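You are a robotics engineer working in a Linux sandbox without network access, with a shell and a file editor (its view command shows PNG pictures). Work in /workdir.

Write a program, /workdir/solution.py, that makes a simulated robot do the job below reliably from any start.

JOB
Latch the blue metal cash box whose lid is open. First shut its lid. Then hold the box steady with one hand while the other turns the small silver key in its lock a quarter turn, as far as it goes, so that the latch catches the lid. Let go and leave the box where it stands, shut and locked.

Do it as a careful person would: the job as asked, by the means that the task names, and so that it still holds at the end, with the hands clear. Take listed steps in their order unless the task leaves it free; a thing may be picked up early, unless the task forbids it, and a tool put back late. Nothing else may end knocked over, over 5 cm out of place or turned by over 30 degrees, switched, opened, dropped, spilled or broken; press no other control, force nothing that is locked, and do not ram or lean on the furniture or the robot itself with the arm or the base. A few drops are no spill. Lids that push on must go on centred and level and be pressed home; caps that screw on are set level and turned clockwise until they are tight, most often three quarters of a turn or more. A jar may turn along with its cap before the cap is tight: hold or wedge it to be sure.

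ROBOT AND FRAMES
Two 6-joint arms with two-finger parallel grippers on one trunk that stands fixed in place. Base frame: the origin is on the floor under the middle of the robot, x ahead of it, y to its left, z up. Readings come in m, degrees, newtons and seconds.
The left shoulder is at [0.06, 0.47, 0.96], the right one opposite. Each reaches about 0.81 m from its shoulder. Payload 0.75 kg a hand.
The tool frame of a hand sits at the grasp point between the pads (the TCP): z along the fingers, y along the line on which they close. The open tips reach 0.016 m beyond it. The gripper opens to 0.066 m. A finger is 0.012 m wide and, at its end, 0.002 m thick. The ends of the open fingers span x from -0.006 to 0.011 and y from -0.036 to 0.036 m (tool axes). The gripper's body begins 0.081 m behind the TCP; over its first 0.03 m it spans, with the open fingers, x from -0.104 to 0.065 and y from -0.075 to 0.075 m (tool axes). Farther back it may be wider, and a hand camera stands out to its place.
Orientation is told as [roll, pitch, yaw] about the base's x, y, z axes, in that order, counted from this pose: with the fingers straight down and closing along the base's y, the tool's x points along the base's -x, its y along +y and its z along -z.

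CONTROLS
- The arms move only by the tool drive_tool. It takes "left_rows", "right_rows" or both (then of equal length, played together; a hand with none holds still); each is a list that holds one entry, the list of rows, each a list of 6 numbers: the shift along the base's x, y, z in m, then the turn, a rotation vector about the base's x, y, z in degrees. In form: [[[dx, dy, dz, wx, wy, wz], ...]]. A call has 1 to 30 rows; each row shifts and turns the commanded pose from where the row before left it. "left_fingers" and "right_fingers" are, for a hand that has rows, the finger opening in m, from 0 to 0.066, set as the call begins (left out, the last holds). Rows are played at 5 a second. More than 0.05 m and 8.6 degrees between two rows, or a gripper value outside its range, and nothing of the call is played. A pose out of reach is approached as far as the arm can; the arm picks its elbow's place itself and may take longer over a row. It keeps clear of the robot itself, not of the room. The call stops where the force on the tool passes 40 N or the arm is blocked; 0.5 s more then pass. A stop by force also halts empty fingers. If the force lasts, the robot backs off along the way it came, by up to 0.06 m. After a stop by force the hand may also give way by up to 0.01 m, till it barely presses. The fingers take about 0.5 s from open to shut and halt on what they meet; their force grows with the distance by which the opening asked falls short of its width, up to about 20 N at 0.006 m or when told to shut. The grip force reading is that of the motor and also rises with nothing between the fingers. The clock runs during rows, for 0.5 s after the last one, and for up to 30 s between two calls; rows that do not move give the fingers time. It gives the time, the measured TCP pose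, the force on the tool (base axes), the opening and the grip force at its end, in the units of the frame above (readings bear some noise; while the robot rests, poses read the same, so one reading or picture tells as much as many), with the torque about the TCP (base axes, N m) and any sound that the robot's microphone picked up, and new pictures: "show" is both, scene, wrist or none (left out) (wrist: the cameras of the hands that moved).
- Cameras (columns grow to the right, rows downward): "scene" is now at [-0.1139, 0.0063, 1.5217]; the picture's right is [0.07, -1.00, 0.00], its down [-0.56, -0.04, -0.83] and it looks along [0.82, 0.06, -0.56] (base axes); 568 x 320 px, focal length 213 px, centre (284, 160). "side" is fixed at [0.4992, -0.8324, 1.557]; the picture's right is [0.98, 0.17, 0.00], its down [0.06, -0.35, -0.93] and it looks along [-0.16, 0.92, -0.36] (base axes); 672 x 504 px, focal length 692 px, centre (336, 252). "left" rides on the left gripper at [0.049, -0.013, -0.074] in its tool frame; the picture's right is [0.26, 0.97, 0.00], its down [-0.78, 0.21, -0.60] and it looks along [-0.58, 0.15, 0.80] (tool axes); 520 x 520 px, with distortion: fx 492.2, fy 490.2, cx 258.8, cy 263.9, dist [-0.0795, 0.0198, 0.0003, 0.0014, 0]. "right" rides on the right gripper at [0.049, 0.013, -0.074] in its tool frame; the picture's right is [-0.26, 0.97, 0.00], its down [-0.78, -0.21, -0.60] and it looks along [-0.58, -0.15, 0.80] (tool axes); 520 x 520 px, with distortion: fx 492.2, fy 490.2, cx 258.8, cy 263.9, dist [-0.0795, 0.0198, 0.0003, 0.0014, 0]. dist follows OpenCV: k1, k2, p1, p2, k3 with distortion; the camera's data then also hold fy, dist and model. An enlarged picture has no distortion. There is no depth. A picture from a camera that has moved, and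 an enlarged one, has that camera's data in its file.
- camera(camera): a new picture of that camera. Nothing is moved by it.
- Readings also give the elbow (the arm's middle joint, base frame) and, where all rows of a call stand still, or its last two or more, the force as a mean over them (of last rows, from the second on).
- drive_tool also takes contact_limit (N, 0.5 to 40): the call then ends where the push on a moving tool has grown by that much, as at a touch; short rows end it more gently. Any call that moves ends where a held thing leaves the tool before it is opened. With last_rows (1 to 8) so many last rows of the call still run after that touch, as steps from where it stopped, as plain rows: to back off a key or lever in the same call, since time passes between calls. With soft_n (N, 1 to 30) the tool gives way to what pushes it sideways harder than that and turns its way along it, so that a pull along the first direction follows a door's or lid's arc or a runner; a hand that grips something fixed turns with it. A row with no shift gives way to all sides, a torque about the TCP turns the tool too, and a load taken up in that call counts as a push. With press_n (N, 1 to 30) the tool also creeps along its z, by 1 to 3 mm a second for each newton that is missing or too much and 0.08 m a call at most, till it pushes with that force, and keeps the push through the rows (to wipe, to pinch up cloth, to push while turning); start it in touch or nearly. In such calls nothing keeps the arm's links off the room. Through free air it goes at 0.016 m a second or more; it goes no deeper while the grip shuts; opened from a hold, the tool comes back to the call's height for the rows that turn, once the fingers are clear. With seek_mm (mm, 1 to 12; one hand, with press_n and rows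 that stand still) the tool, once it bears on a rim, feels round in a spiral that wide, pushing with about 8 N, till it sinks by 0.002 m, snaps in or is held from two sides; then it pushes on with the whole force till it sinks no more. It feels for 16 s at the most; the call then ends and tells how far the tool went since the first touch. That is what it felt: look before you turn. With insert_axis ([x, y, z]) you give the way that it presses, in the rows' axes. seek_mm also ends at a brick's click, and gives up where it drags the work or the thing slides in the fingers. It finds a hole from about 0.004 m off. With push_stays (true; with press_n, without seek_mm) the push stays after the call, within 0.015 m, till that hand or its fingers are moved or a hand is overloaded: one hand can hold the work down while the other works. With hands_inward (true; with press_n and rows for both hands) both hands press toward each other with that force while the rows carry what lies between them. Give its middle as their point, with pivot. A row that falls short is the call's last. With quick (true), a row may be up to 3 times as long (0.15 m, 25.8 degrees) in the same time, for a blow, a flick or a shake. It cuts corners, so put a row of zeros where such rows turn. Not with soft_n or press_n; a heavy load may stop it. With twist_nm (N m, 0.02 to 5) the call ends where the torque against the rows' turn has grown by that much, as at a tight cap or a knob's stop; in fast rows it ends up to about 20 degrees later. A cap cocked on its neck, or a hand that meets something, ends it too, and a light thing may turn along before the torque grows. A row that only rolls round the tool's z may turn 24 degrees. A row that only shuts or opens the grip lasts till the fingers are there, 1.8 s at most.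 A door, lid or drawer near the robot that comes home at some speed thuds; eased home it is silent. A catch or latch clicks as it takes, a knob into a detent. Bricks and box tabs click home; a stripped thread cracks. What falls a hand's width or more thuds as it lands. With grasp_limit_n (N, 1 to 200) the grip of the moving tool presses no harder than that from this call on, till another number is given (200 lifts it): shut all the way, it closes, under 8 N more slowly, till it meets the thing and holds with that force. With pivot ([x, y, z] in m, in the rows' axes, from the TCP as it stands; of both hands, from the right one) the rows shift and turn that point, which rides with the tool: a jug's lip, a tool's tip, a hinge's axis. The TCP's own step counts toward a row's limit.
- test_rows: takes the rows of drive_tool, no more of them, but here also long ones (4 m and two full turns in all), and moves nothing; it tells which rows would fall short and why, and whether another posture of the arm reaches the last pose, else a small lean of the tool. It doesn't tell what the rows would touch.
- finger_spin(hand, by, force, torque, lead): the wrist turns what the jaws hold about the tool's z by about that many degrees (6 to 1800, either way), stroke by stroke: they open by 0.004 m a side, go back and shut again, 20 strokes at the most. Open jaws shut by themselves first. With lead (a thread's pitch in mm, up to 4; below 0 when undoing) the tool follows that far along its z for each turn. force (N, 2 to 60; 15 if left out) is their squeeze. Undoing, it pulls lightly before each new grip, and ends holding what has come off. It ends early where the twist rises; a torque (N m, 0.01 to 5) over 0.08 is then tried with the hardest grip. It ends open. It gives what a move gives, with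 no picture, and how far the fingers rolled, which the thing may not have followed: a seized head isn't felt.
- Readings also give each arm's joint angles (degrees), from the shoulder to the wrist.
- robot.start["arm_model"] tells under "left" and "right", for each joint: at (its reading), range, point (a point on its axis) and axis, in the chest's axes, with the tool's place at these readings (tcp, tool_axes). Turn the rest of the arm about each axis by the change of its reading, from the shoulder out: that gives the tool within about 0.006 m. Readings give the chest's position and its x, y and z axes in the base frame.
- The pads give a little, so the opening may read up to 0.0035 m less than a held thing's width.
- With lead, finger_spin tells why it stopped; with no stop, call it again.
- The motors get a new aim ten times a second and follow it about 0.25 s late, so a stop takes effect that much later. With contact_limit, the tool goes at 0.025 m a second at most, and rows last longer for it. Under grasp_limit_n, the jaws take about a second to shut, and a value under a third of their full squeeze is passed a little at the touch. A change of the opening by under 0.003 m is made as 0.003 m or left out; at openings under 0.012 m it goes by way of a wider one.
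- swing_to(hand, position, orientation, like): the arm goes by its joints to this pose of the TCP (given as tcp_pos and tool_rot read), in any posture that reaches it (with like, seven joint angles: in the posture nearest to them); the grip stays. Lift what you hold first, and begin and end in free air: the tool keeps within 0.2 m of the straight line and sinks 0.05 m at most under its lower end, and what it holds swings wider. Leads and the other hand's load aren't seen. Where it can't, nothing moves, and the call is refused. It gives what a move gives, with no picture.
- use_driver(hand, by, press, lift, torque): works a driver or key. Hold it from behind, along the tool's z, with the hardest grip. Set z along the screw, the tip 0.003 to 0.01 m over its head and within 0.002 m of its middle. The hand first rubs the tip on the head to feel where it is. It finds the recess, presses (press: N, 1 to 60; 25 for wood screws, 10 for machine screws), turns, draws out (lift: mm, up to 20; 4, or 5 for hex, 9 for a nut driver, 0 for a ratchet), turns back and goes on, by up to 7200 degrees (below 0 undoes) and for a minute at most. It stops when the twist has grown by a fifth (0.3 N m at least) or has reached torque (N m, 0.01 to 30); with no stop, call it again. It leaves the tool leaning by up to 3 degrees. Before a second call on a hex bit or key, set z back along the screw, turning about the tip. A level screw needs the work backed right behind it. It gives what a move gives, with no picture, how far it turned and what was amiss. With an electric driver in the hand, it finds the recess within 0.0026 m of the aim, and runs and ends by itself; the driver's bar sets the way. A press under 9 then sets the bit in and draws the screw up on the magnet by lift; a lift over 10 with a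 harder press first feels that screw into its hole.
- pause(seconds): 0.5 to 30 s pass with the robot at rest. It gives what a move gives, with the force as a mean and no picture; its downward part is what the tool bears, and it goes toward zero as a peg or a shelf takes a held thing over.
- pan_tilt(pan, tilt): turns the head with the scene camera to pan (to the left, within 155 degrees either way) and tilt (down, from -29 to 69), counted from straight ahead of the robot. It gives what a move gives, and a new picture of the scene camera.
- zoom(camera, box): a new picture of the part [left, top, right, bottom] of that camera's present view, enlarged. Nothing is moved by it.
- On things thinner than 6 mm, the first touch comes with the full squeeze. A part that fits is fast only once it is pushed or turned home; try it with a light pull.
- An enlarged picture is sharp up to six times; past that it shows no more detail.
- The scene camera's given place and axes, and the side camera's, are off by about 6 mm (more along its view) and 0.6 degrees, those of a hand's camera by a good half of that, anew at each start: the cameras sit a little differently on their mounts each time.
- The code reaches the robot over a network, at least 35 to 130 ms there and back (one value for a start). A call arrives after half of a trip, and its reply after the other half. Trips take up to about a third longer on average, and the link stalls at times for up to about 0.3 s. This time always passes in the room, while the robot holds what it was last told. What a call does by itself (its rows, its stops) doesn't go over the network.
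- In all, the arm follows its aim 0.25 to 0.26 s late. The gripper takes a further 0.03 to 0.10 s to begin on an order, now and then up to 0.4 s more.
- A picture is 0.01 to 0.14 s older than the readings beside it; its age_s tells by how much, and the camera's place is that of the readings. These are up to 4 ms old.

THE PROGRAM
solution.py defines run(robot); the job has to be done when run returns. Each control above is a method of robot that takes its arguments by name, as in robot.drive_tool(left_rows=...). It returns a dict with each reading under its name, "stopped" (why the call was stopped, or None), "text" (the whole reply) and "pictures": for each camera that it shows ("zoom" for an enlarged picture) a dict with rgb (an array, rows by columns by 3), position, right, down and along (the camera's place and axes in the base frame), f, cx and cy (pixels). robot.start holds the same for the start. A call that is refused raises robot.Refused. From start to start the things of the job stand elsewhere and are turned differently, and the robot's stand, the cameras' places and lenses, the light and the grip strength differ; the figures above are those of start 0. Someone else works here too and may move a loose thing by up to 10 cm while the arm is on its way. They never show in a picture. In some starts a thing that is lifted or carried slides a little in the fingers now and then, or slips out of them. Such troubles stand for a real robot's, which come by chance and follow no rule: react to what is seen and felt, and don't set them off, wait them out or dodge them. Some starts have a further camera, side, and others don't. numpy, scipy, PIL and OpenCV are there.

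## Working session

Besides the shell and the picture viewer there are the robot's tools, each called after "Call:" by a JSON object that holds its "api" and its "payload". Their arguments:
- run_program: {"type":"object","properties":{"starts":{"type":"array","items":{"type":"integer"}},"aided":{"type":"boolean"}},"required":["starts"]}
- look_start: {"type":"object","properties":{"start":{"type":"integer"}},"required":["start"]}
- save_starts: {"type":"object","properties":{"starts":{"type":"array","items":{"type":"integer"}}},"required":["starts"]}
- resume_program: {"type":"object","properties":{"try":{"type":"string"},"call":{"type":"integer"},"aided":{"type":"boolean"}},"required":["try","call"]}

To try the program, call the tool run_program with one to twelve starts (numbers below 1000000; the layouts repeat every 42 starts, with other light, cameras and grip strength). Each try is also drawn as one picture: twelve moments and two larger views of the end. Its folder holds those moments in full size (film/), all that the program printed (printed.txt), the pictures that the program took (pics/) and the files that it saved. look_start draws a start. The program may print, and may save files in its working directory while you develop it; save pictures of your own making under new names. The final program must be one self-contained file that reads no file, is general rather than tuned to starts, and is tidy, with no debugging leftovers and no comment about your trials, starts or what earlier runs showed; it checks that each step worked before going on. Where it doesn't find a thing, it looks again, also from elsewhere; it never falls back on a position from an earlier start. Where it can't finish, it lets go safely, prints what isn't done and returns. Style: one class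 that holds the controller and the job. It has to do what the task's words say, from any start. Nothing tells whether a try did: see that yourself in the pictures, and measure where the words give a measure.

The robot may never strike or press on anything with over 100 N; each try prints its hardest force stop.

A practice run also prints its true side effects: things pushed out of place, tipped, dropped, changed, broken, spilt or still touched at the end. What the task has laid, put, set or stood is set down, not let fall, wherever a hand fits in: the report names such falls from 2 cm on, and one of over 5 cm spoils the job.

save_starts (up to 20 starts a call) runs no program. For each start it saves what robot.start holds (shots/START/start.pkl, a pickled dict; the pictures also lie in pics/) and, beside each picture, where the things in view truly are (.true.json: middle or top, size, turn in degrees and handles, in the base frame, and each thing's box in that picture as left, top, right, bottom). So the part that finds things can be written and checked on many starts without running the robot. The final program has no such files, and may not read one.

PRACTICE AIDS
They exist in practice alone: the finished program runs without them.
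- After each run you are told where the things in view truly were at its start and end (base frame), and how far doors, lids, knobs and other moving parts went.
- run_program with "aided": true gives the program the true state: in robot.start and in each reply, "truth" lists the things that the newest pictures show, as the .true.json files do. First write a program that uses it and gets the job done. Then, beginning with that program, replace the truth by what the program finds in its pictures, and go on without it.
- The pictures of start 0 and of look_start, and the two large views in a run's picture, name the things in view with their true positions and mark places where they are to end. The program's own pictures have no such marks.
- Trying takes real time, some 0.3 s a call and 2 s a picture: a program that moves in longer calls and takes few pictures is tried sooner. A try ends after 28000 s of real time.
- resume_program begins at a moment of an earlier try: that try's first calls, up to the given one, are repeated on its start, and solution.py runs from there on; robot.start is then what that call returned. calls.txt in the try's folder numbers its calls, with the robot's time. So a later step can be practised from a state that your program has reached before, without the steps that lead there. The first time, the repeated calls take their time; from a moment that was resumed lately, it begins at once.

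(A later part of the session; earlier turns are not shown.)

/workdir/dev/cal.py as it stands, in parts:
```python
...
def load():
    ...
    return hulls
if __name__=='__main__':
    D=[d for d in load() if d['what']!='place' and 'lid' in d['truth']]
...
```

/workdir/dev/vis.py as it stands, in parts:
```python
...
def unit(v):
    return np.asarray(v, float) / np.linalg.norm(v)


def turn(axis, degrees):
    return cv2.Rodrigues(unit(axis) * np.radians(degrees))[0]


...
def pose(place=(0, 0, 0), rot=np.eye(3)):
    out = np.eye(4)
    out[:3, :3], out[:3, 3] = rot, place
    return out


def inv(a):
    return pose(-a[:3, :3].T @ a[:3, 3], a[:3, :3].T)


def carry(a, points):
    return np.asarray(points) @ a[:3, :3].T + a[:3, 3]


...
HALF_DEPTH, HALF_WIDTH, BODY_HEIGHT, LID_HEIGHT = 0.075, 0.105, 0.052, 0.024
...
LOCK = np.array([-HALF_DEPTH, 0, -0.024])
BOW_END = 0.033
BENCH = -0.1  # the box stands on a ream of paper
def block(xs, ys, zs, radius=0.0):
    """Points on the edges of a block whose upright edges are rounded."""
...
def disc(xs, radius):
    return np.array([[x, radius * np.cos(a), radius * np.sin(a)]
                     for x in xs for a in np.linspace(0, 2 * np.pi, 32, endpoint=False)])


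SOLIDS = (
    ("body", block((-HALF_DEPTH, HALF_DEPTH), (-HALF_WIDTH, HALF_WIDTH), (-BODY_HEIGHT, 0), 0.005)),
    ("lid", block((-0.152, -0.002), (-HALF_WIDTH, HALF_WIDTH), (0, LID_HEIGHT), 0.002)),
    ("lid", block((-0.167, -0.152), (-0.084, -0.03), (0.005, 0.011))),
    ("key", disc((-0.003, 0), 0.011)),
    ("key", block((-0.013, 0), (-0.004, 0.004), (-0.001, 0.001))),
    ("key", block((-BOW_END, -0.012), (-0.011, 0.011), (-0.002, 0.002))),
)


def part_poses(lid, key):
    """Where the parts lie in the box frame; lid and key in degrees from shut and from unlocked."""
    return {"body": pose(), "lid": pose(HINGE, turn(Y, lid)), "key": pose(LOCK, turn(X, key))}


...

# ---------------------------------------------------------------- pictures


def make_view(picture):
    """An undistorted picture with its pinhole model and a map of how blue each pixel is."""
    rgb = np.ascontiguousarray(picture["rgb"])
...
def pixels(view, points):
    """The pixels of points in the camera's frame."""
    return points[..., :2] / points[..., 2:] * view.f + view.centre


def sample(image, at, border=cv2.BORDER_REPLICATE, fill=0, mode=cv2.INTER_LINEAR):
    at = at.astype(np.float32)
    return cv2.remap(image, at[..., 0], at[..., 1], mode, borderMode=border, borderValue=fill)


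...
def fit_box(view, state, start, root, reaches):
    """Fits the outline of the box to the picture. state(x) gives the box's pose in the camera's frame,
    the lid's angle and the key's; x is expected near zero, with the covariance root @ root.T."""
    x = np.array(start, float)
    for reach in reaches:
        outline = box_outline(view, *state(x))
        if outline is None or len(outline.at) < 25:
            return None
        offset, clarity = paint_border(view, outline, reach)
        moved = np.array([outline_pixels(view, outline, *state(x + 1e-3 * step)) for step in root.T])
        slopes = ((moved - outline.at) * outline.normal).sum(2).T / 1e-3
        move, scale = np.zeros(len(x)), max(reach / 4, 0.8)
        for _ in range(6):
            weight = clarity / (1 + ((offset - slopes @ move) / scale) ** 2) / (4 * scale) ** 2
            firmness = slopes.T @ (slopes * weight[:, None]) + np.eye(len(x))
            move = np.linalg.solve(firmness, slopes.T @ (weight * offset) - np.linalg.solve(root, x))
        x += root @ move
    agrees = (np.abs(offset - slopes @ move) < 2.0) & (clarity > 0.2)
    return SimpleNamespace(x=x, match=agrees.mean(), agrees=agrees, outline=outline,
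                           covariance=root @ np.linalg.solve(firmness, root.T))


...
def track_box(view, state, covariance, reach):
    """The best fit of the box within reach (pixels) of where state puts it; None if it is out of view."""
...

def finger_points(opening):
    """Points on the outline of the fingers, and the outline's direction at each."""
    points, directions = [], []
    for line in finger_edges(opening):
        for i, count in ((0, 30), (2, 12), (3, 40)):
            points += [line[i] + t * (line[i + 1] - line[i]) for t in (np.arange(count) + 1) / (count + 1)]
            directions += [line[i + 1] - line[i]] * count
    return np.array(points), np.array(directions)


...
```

```bash
cd /workdir/dev && python3 - <<'EOF'
s=open('vis.py').read()
a=s.index('SOLIDS = ('); b=s.index('def part_poses')
s=s[:a]+'''SOLIDS = (
    ("body", block((-HALF_DEPTH, HALF_DEPTH), (-HALF_WIDTH, HALF_WIDTH), (-BODY_HEIGHT, 0), 0.0035)),
    ("lid", block((-0.153, -0.002), (-0.106, 0.106), (0.0005, 0.0235))),
    ("lid", block((-0.1645, -0.152), (-0.084, -0.03), (0.005, 0.0115))),
    ("key", disc((-0.0025, 0), 0.0112)),
    ("key", block((-0.013, 0), (-0.004, 0.004), (-0.001, 0.001))),
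    ("key", block((-BOW_END, -0.012), (-0.0106, 0.0106), (-0.0015, 0.0015))),
)


'''+s[b:]
s=s.replace('BOW_END = 0.033','BOW_END = 0.032')
s=s.replace('''    agrees = (np.abs(offset - slopes @ move) < 2.0) & (clarity > 0.2)
    return SimpleNamespace(x=x, match=agrees.mean(), agrees=agrees, outline=outline,
''','''    agrees = (np.abs(offset - slopes @ move) < 2.0) & (clarity > 0.2)
    glare = sample(view.rgb, (outline.at - 4 * outline.normal)[None])[0].min(1) > GLARE
    return SimpleNamespace(x=x, match=agrees.sum() / max(np.where(glare & ~agrees, 0.3, 1).sum(), 1), agrees=agrees, outline=outline,
''')
s=s.replace('''# ---------------------------------------------------------------- pictures

''','''# ---------------------------------------------------------------- pictures

GLARE = 130  # paint that mirrors a lamp or a window this brightly no longer looks blue

''')
open('vis.py','w').write(s)
EOF
cat > t13.py <<'EOF'
src=open('cal.py').read(); exec(src[:src.index("if __name__")])
import sys
rng=np.random.default_rng(0)
D=[d for d in load() if d['what']!='place' and 'lid' in d['truth'] and '014' in d['file']]
cov=np.diag([.015]*3+[3]*3+[3,3])**2
good=[];bad=[]
for d in D:
    v=d['view']; box,lid,key=d['state']
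    def mk(b):
        cam=inv(b)
        def state(x):
            c=pose(cam[:3,3]+x[:3],cv2.Rodrigues(np.radians(x[3:6]))[0]@cam[:3,:3]); return inv(c),lid+x[6],key+x[7]
        return state
    ref=track_box(v,mk(box),cov*.05,20); rb=mk(box)(ref.x)[0]
    row=[]
    for mag in (.01,.02,.03,.05,.1):
        sh=np.r_[unit(rng.normal(size=2))*mag,0]; b=box@pose(sh,turn(Z,rng.normal()*min(mag*150,10)))
        st=mk(b); f=track_box(v,st,cov,120)
        if f is None: row.append('none'); continue
        fb=st(f.x)[0]; e=np.linalg.norm(inv(fb)[:3,3]-inv(rb)[:3,3])
        (good if e<.006 else bad).append((f.match,f.agrees.sum(),e,mag,d['file'][-24:]))
        row.append('%.2f/%3d/%4.1f'%(f.match,f.agrees.sum(),e*1e3))
    print(d['file'][-22:],'%.2f -> %.2f'%(d['match'],ref.match),ref.agrees.sum(),row)
print('good',np.percentile([g[0] for g in good],[0,2,10,50]))
print(*sorted(bad,reverse=True)[:25],sep='\n')
EOF
time python3 t13.py
```

```text
011_start0/fit_014.pkl 0.95 -> 0.97 213 ['0.96/212/ 4.5', '0.98/214/ 1.6', '0.39/108/45.1', '0.78/186/33.0', '0.29/ 48/47.3']
014_start0/fit_008.pkl 0.91 -> 0.97 353 ['0.97/353/ 0.1', '0.97/352/ 0.4', '0.96/350/ 1.5', '0.97/353/ 4.5', '0.42/115/68.1']
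014_start0/fit_011.pkl 0.83 -> 0.84 187 ['0.84/186/ 2.2', '0.83/185/ 6.7', '0.85/191/12.3', '0.86/194/ 8.7', '0.43/120/77.2']
014_start0/fit_020.pkl 0.85 -> 0.96 175 ['0.94/210/ 6.5', '0.93/171/ 1.9', '0.93/209/ 7.8', '0.71/125/12.5', '0.33/ 48/83.8']
014_start0/fit_022.pkl 0.89 -> 0.97 193 ['0.96/221/ 3.5', '0.96/223/ 3.5', '0.97/193/ 0.7', '0.85/151/11.9', '0.25/ 63/67.6']
014_start0/fit_024.pkl 0.81 -> 0.87 165 ['0.90/170/ 6.6', '0.86/162/ 3.5', '0.88/166/ 4.5', '0.61/ 99/45.6', '0.30/ 91/75.8']
014_start0/fit_028.pkl 0.85 -> 0.97 181 ['0.94/174/ 4.1', '0.95/176/ 6.7', '0.93/173/ 7.1', '0.73/128/55.8', '0.54/ 76/86.8']
014_start0/fit_036.pkl 0.82 -> 0.80 244 ['0.84/253/ 1.4', '0.83/250/ 4.6', '0.86/261/ 4.2', '0.46/138/81.7', '0.62/159/80.1']
014_start0/fit_041.pkl 0.73 -> 0.84 159 ['0.83/165/ 9.5', '0.83/157/ 5.1', '0.80/152/ 8.3', '0.81/ 90/52.1', '0.59/100/87.8']
014_start0/fit_044.pkl 0.69 -> 0.83 257 ['0.82/252/ 4.4', '0.81/250/ 3.0', '0.82/252/ 4.1', '0.56/169/31.0', '0.35/ 33/144.8']
014_start0/fit_051.pkl 0.89 -> 0.92 284 ['0.93/286/ 1.4', '0.93/287/ 1.9', '0.93/287/ 1.6', '0.92/287/ 2.1', 'none']
014_start0/fit_054.pkl 0.86 -> 0.89 277 ['0.91/284/ 0.6', '0.90/280/ 0.3', '0.91/281/ 0.4', '0.51/135/47.8', '0.37/ 43/92.5']
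014_start0/fit_063.pkl 0.84 -> 0.92 283 ['0.92/286/ 0.8', '0.91/284/ 0.6', '0.91/287/ 1.1', '0.65/111/19.4', '0.47/109/98.1']
014_start0/fit_065.pkl 0.92 -> 0.96 261 ['0.95/259/ 1.1', '0.95/259/ 1.7', '0.91/248/ 1.4', '0.94/253/ 1.0', '1.00/108/121.5']
14_start15/fit_008.pkl 0.85 -> 0.91 281 ['0.88/274/ 0.1', '0.89/275/ 1.7', '0.91/284/ 1.2', '0.89/276/ 0.8', '0.30/105/77.1']
14_start15/fit_011.pkl 0.93 -> 0.95 160 ['1.00/168/ 5.7', '0.93/156/ 7.2', '0.75/127/20.8', '0.23/ 13/92.4', '0.17/ 13/131.9']
14_start15/fit_015.pkl 0.90 -> 0.94 160 ['0.95/162/ 4.3', '0.98/166/ 6.3', '0.99/168/ 7.4', '0.26/ 20/39.1', '0.07/ 20/114.4']
14_start15/fit_025.pkl 0.81 -> 0.95 143 ['0.97/148/ 2.2', '0.94/147/ 2.9', '0.88/116/ 3.6', '0.63/127/16.7', '0.58/ 35/96.6']
14_start15/fit_027.pkl 0.96 -> 0.96 178 ['0.97/177/ 1.9', '0.93/168/ 4.7', '0.93/166/ 4.7', '0.73/149/10.4', '0.32/ 21/105.0']
14_start15/fit_029.pkl 0.95 -> 0.96 184 ['0.95/182/ 0.6', '0.95/178/ 6.1', '0.96/184/ 1.6', '0.85/146/16.1', '0.61/ 73/114.5']
14_start15/fit_033.pkl 0.91 -> 0.98 182 ['0.97/182/ 2.0', '0.98/182/ 0.8', '0.97/182/ 1.9', '0.97/182/ 3.0', '0.06/ 16/149.3']
14_start15/fit_042.pkl 0.76 -> 0.83 273 ['0.82/268/ 4.3', '0.84/276/ 3.2', '0.81/267/ 6.1', '0.65/222/51.7', '0.71/104/112.8']
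14_start15/fit_049.pkl 0.87 -> 0.92 228 ['0.93/229/ 2.1', '0.93/231/ 2.0', '0.93/229/ 3.0', '0.93/228/ 4.2', '0.13/ 21/103.3']
14_start15/fit_051.pkl 0.83 -> 0.87 234 ['0.94/246/ 3.5', '0.87/232/ 1.8', '0.92/242/ 3.6', '0.41/ 97/45.4', '0.46/118/64.3']
14_start15/fit_060.pkl 0.92 -> 0.97 299 ['0.97/303/ 1.4', '0.97/303/ 1.9', '0.97/301/ 1.6', '0.98/303/ 1.5', '0.38/104/129.2']
14_start15/fit_063.pkl 0.87 -> 0.96 245 ['0.97/246/ 1.4', '0.96/239/ 1.9', '0.96/244/ 1.5', '0.96/248/ 2.3', '0.50/ 33/108.7']
14_start15/fit_074.pkl 0.85 -> 0.88 270 ['0.88/272/ 0.5', '0.88/272/ 0.8', '0.84/232/ 9.1', '0.57/112/58.6', '0.98/ 87/132.4']
14_start15/fit_076.pkl 0.90 -> 0.94 234 ['0.94/236/ 2.0', '0.91/229/ 1.6', '0.77/187/32.9', '0.54/117/35.6', '0.48/ 54/109.1']
014_start2/fit_009.pkl 0.92 -> 0.95 211 ['0.96/213/ 0.7', '0.96/213/ 0.2', '0.96/212/ 0.7', '0.58/124/53.9', '0.58/130/46.6']
014_start2/fit_012.pkl 0.80 -> 0.83 271 ['0.82/269/ 0.7', '0.82/267/ 0.6', '0.34/ 93/60.2', '0.81/264/ 1.0', '0.38/113/84.7']
014_start2/fit_017.pkl 0.74 -> 0.79 164 ['0.79/164/ 4.3', '0.75/107/27.5', '0.79/165/ 4.6', '0.30/ 50/27.6', '0.27/ 53/90.5']
014_start2/fit_019.pkl 0.81 -> 0.78 163 ['0.76/165/ 0.9', '0.70/ 82/18.4', '0.80/152/ 5.0', '0.65/124/34.6', '0.40/ 71/95.0']
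014_start2/fit_021.pkl 0.72 -> 0.81 150 ['0.75/141/ 2.5', '0.72/135/ 1.8', '0.65/ 66/33.0', '0.58/126/60.4', '0.30/ 43/117.0']
014_start2/fit_025.pkl 0.54 -> 0.88 208 ['0.88/207/ 0.6', '0.87/195/ 2.2', '0.87/207/ 0.3', '0.66/162/ 9.0', '0.22/ 53/95.4']
014_start2/fit_033.pkl 0.88 -> 0.88 315 ['0.91/321/ 6.6', '0.91/320/ 7.2', '0.58/211/39.7', '0.58/215/37.9', '0.44/102/110.6']
014_start2/fit_039.pkl 0.55 -> 0.72 149 ['0.73/148/ 1.0', '0.72/150/ 0.8', '0.39/ 56/37.4', '0.41/108/16.9', '0.13/ 11/97.6']
014_start2/fit_042.pkl 0.69 -> 0.83 159 ['0.84/164/ 3.1', '0.84/162/ 2.5', '0.73/140/10.6', '0.50/ 85/54.1', '0.27/ 34/75.6']
014_start2/fit_044.pkl 0.80 -> 0.73 224 ['0.73/228/ 1.1', '0.73/229/ 0.5', '0.81/256/ 6.9', '0.73/227/ 8.6', '0.43/112/109.1']
014_start2/fit_053.pkl 0.88 -> 0.87 289 ['0.93/302/ 2.0', '0.92/300/ 1.9', '0.92/300/ 2.2', '0.52/197/42.2', '0.43/160/94.8']
014_start2/fit_057.pkl 0.86 -> 0.87 270 ['0.88/275/ 1.6', '0.89/280/ 1.9', '0.87/271/ 2.2', '0.51/141/41.0', '0.36/ 21/103.4']
014_start2/fit_067.pkl 0.90 -> 0.91 313 ['0.91/313/ 0.2', '0.91/312/ 0.1', '0.72/172/48.3', '0.56/127/50.3', '0.36/ 79/92.8']
014_start2/fit_069.pkl 0.97 -> 0.99 292 ['0.97/285/ 1.1', '0.99/290/ 1.5', '0.99/289/ 0.9', '0.69/157/48.4', '1.00/127/105.5']
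014_start3/fit_008.pkl 0.92 -> 0.91 313 ['0.95/328/ 4.0', '0.95/329/ 3.5', '0.95/329/ 3.2', '0.96/330/ 3.5', '0.55/180/70.1']
014_start3/fit_012.pkl 0.80 -> 0.81 178 ['0.87/195/ 9.1', '0.88/194/ 9.9', '0.79/173/ 4.5', '0.88/197/ 9.7', '0.51/ 99/65.1']
014_start3/fit_018.pkl 0.90 -> 0.92 177 ['0.93/209/10.6', '0.92/206/11.8', '0.86/133/24.0', '0.73/126/24.1', '0.37/ 53/96.7']
014_start3/fit_020.pkl 0.90 -> 0.96 190 ['0.98/192/ 2.3', '0.98/192/ 2.4', '0.96/227/ 7.9', '0.36/ 81/29.0', '0.34/ 60/77.3']
014_start3/fit_022.pkl 0.89 -> 0.92 177 ['0.92/175/ 3.3', '0.91/175/ 1.9', '0.92/176/ 3.1', '0.56/ 86/31.9', '0.11/ 14/97.0']
014_start3/fit_026.pkl 0.84 -> 0.97 184 ['0.95/180/ 3.3', '0.95/179/ 2.4', '0.88/167/ 7.3', '0.85/161/14.5', '0.26/ 64/45.3']
014_start3/fit_034.pkl 0.77 -> 0.82 276 ['0.81/277/ 2.0', '0.79/266/ 1.8', '0.85/294/ 3.9', '0.48/173/50.3', '0.53/111/134.1']
014_start3/fit_039.pkl 0.66 -> 0.78 145 ['0.79/143/ 0.8', '0.59/ 95/36.7', '0.74/127/12.9', '0.74/ 61/55.6', '0.22/ 40/105.5']
014_start3/fit_042.pkl 0.70 -> 0.80 244 ['0.80/244/ 3.3', '0.80/244/ 3.2', '0.79/239/ 1.8', '0.58/107/80.3', '0.33/ 31/187.3']
014_start3/fit_050.pkl 0.87 -> 0.94 279 ['0.93/279/ 1.6', '0.93/276/ 1.2', '0.67/160/44.8', '0.65/130/62.3', '0.24/ 27/179.4']
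014_start3/fit_053.pkl 0.87 -> 0.90 266 ['0.91/271/ 1.1', '0.91/270/ 0.9', '0.91/270/ 1.1', '0.41/102/24.7', '0.46/ 40/75.3']
014_start3/fit_063.pkl 0.83 -> 0.93 307 ['0.96/319/ 1.2', '0.97/320/ 1.2', '0.95/317/ 0.8', '0.67/128/47.5', '0.64/102/121.9']
014_start3/fit_065.pkl 0.93 -> 0.96 272 ['0.96/272/ 0.1', '0.96/272/ 1.2', '0.92/259/ 4.5', '0.46/121/85.7', '0.58/ 92/82.6']
good [0.7204 0.7311 0.8    0.9214]
(np.float64(1.0), np.int64(127), np.float64(0.1055250526255188), 0.1, 's/014_start2/fit_069.pkl')
(np.float64(1.0), np.int64(108), np.float64(0.12147121620647991), 0.1, 's/014_start0/fit_065.pkl')
(np.float64(0.9940828402366864), np.int64(168), np.float64(0.007430070862401693), 0.03, '/014_start15/fit_015.pkl')
(np.float64(0.9786276715410573), np.int64(87), np.float64(0.13235515477065213), 0.1, '/014_start15/fit_074.pkl')
(np.float64(0.9764705882352941), np.int64(166), np.float64(0.0063073583481057065), 0.02, '/014_start15/fit_015.pkl')
(np.float64(0.9578059071729957), np.int64(227), np.float64(0.007945059813779902), 0.03, 's/014_start3/fit_020.pkl')
(np.float64(0.9549356223175965), np.int64(178), np.float64(0.006114207978830541), 0.02, '/014_start15/fit_029.pkl')
(np.float64(0.946236559139785), np.int64(176), np.float64(0.00669896273027482), 0.02, 's/014_start0/fit_028.pkl')
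(np.float64(0.9375), np.int64(210), np.float64(0.006506103985451225), 0.01, 's/014_start0/fit_020.pkl')
(np.float64(0.9341317365269461), np.int64(156), np.float64(0.0071862388271257), 0.02, '/014_start15/fit_011.pkl')
(np.float64(0.9288888888888889), np.int64(209), np.float64(0.01063999199979273), 0.01, 's/014_start3/fit_018.pkl')
(np.float64(0.9288888888888889), np.int64(209), np.float64(0.007761938055994619), 0.03, 's/014_start0/fit_020.pkl')
(np.float64(0.9251336898395722), np.int64(173), np.float64(0.007108151951470227), 0.03, 's/014_start0/fit_028.pkl')
(np.float64(0.9155555555555556), np.int64(206), np.float64(0.011830368641627564), 0.02, 's/014_start3/fit_018.pkl')
(np.float64(0.9145299145299145), np.int64(321), np.float64(0.006599760124259804), 0.01, 's/014_start2/fit_033.pkl')
(np.float64(0.9090909090909091), np.int64(320), np.float64(0.007184975073304924), 0.02, 's/014_start2/fit_033.pkl')
(np.float64(0.8994708994708994), np.int64(170), np.float64(0.00660129142932411), 0.01, 's/014_start0/fit_024.pkl')
(np.float64(0.8835978835978836), np.int64(167), np.float64(0.007288757325392732), 0.03, 's/014_start3/fit_026.pkl')
(np.float64(0.8834080717488789), np.int64(197), np.float64(0.009665464453472305), 0.05, 's/014_start3/fit_012.pkl')
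(np.float64(0.8778280542986425), np.int64(194), np.float64(0.009949661823825279), 0.02, 's/014_start3/fit_012.pkl')
(np.float64(0.874439461883408), np.int64(195), np.float64(0.00911261576771797), 0.01, 's/014_start3/fit_012.pkl')
(np.float64(0.8636363636363636), np.int64(133), np.float64(0.024016143247511584), 0.03, 's/014_start3/fit_018.pkl')
(np.float64(0.8584070796460177), np.int64(194), np.float64(0.008705845505165928), 0.05, 's/014_start0/fit_011.pkl')
(np.float64(0.8543007606787596), np.int64(146), np.float64(0.01606788426141983), 0.05, '/014_start15/fit_029.pkl')
(np.float64(0.8518518518518519), np.int64(161), np.float64(0.014539069458840795), 0.05, 's/014_start3/fit_026.pkl')
real	0m28.302s
user	0m28.868s
sys	0m0.395s
```

```bash
cd /workdir/dev && cat > t14.py <<'EOF'
src=open('cal.py').read(); exec(src[:src.index("if __name__")])
D=[d for d in load() if d['what']!='place' and 'lid' in d['truth'] and '014' in d['file'] and d['truth']['lid']<1]
ims=[]
for d in D:
    v=d['view']; box,lid,key=d['state']
    if inv(box)[0,3]>-.1: continue
    c=carry(box,LOCK+[-.015,0,0]); at=pixels(v,c); r=int(v.f[0]*.03/c[2])
    if (at<0).any() or (at>520).any(): continue
    im=cv2.getRectSubPix(v.rgb,(2*r,2*r),tuple(at)); im=cv2.resize((255*(im[...,::-1]/255).clip(0,1)**.75).astype(np.uint8),(220,220))
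    cv2.putText(im,d['file'][-15:-4]+' %d'%(90-d['truth']['key']),(3,212),0,.5,(0,255,255),1); ims.append(im)
while len(ims)%7: ims.append(ims[0]*0)
cv2.imwrite('/tmp/m.png',np.vstack([np.hstack(ims[i:i+7]) for i in range(0,len(ims),7)]))
EOF
python3 t14.py
```

```text
(no output)
```

View /tmp/m.png

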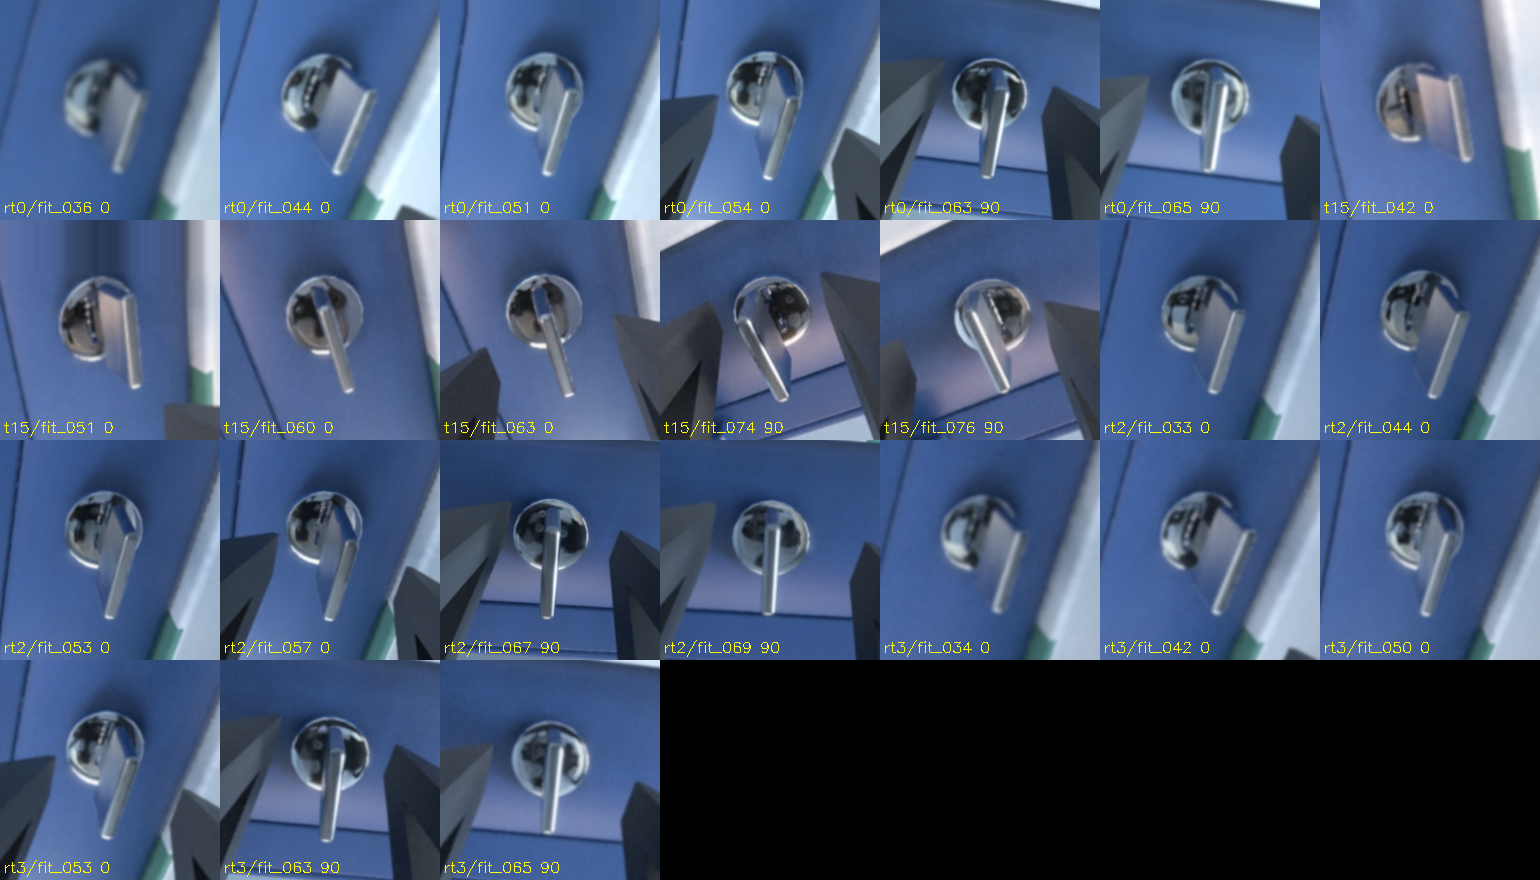

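```bash
cd /workdir/dev && python3 - <<'EOF'
s=open('vis.py').read()
s=s.replace('''def finger_points(opening):''','''def key_angle(view, box):
    """The key's angle, by the bright end face of its bow (box: its pose in the camera's frame); None if unclear."""
    angles = np.arange(-30, 150.0)
    face = np.array([[[-BOW_END, y, z] for y in np.linspace(-0.009, 0.009, 13)] for z in (-0.0025, 0, 0.0025)])
    shifts = np.array(list(itertools.product([0], *[np.linspace(-0.002, 0.002, 9)] * 2)))
    scores = []
    for angle in angles:
        points = carry(part_poses(0, angle)["key"], face) + shifts[:, None, None]
        at = pixels(view, carry(box, points)).reshape(len(shifts), -1, 2)
        tone = np.sqrt(sample(view.rgb, at)[..., :2].mean(2)).reshape(len(shifts), 3, -1)
        scores.append(np.clip(tone[:, 1] - np.maximum(tone[:, 0], tone[:, 2]), -1, 4).mean(1).max())
    best = np.argmax(scores)
    rival = np.array(scores)[np.abs((angles - angles[best] + 90) % 180 - 90) > 25].max()
    DEBUG.append((scores[best],rival))
    return angles[best] if scores[best] > 1.5 * max(rival, 0.3) else None


def finger_points(opening):''')
open('vis.py','w').write(s)
EOF
cat > t15.py <<'EOF'
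src=open('cal.py').read(); exec(src[:src.index("if __name__")])
DEBUG=[]
D=[d for d in load() if d['what']!='place' and 'lid' in d['truth'] and '014' in d['file'] and d['truth']['lid']<1]
cov=np.diag([.003]*3+[.5]*3+[1,1])**2
for d in D:
    v=d['view']; box,lid,key=d['state']
    if inv(box)[0,3]>-.1: continue
    cam=inv(box)
    def state(x):
        c=pose(cam[:3,3]+x[:3],cv2.Rodrigues(np.radians(x[3:6]))[0]@cam[:3,:3]); return inv(c),lid+x[6],key+x[7]
    b=state(track_box(v,state,cov,20).x)[0]
    print(d['file'][-15:],90-d['truth']['key'],key_angle(v,b),np.round(DEBUG[-1],2),round(carry(b,LOCK)[2],3))
EOF
time python3 t15.py
```

```text
rt0/fit_036.pkl 0.0 -2.0 [2.33 0.1 ] 0.28
rt0/fit_044.pkl 0.0 -1.0 [3.78 0.2 ] 0.176
rt0/fit_051.pkl 0.0 -2.0 [3.12 0.77] 0.148
rt0/fit_054.pkl 0.0 -1.0 [2.17 0.94] 0.122
rt0/fit_063.pkl 90.0 90.0 [4.   1.19] 0.108
rt0/fit_065.pkl 90.0 88.0 [4.   0.99] 0.141
t15/fit_042.pkl 0.0 -2.0 [2.68 0.1 ] 0.226
t15/fit_051.pkl 0.0 0.0 [3.2  0.67] 0.166
t15/fit_060.pkl 0.0 -2.0 [1.99 0.89] 0.148
t15/fit_063.pkl 0.0 2.0 [1.88 0.82] 0.126
t15/fit_074.pkl 90.0 89.0 [3.49 1.24] 0.111
t15/fit_076.pkl 90.0 90.0 [3.7  1.03] 0.142
rt2/fit_033.pkl 0.0 -1.0 [2.66 0.5 ] 0.196
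rt2/fit_044.pkl 0.0 -5.0 [2.64 0.5 ] 0.169
rt2/fit_053.pkl 0.0 -4.0 [2.18 1.12] 0.144
rt2/fit_057.pkl 0.0 -4.0 [2.22 0.88] 0.124
rt2/fit_067.pkl 90.0 90.0 [4.   1.08] 0.108
rt2/fit_069.pkl 90.0 88.0 [4.   1.13] 0.142
rt3/fit_034.pkl 0.0 -1.0 [3.41 0.22] 0.218
rt3/fit_042.pkl 0.0 0.0 [3.75 0.23] 0.18
rt3/fit_050.pkl 0.0 -2.0 [3.19 0.56] 0.154
rt3/fit_053.pkl 0.0 -1.0 [2.47 0.92] 0.131
rt3/fit_063.pkl 90.0 90.0 [3.82 1.27] 0.116
rt3/fit_065.pkl 90.0 89.0 [3.92 1.36] 0.145
real	0m3.856s
user	0m3.838s
sys	0m0.220s
```

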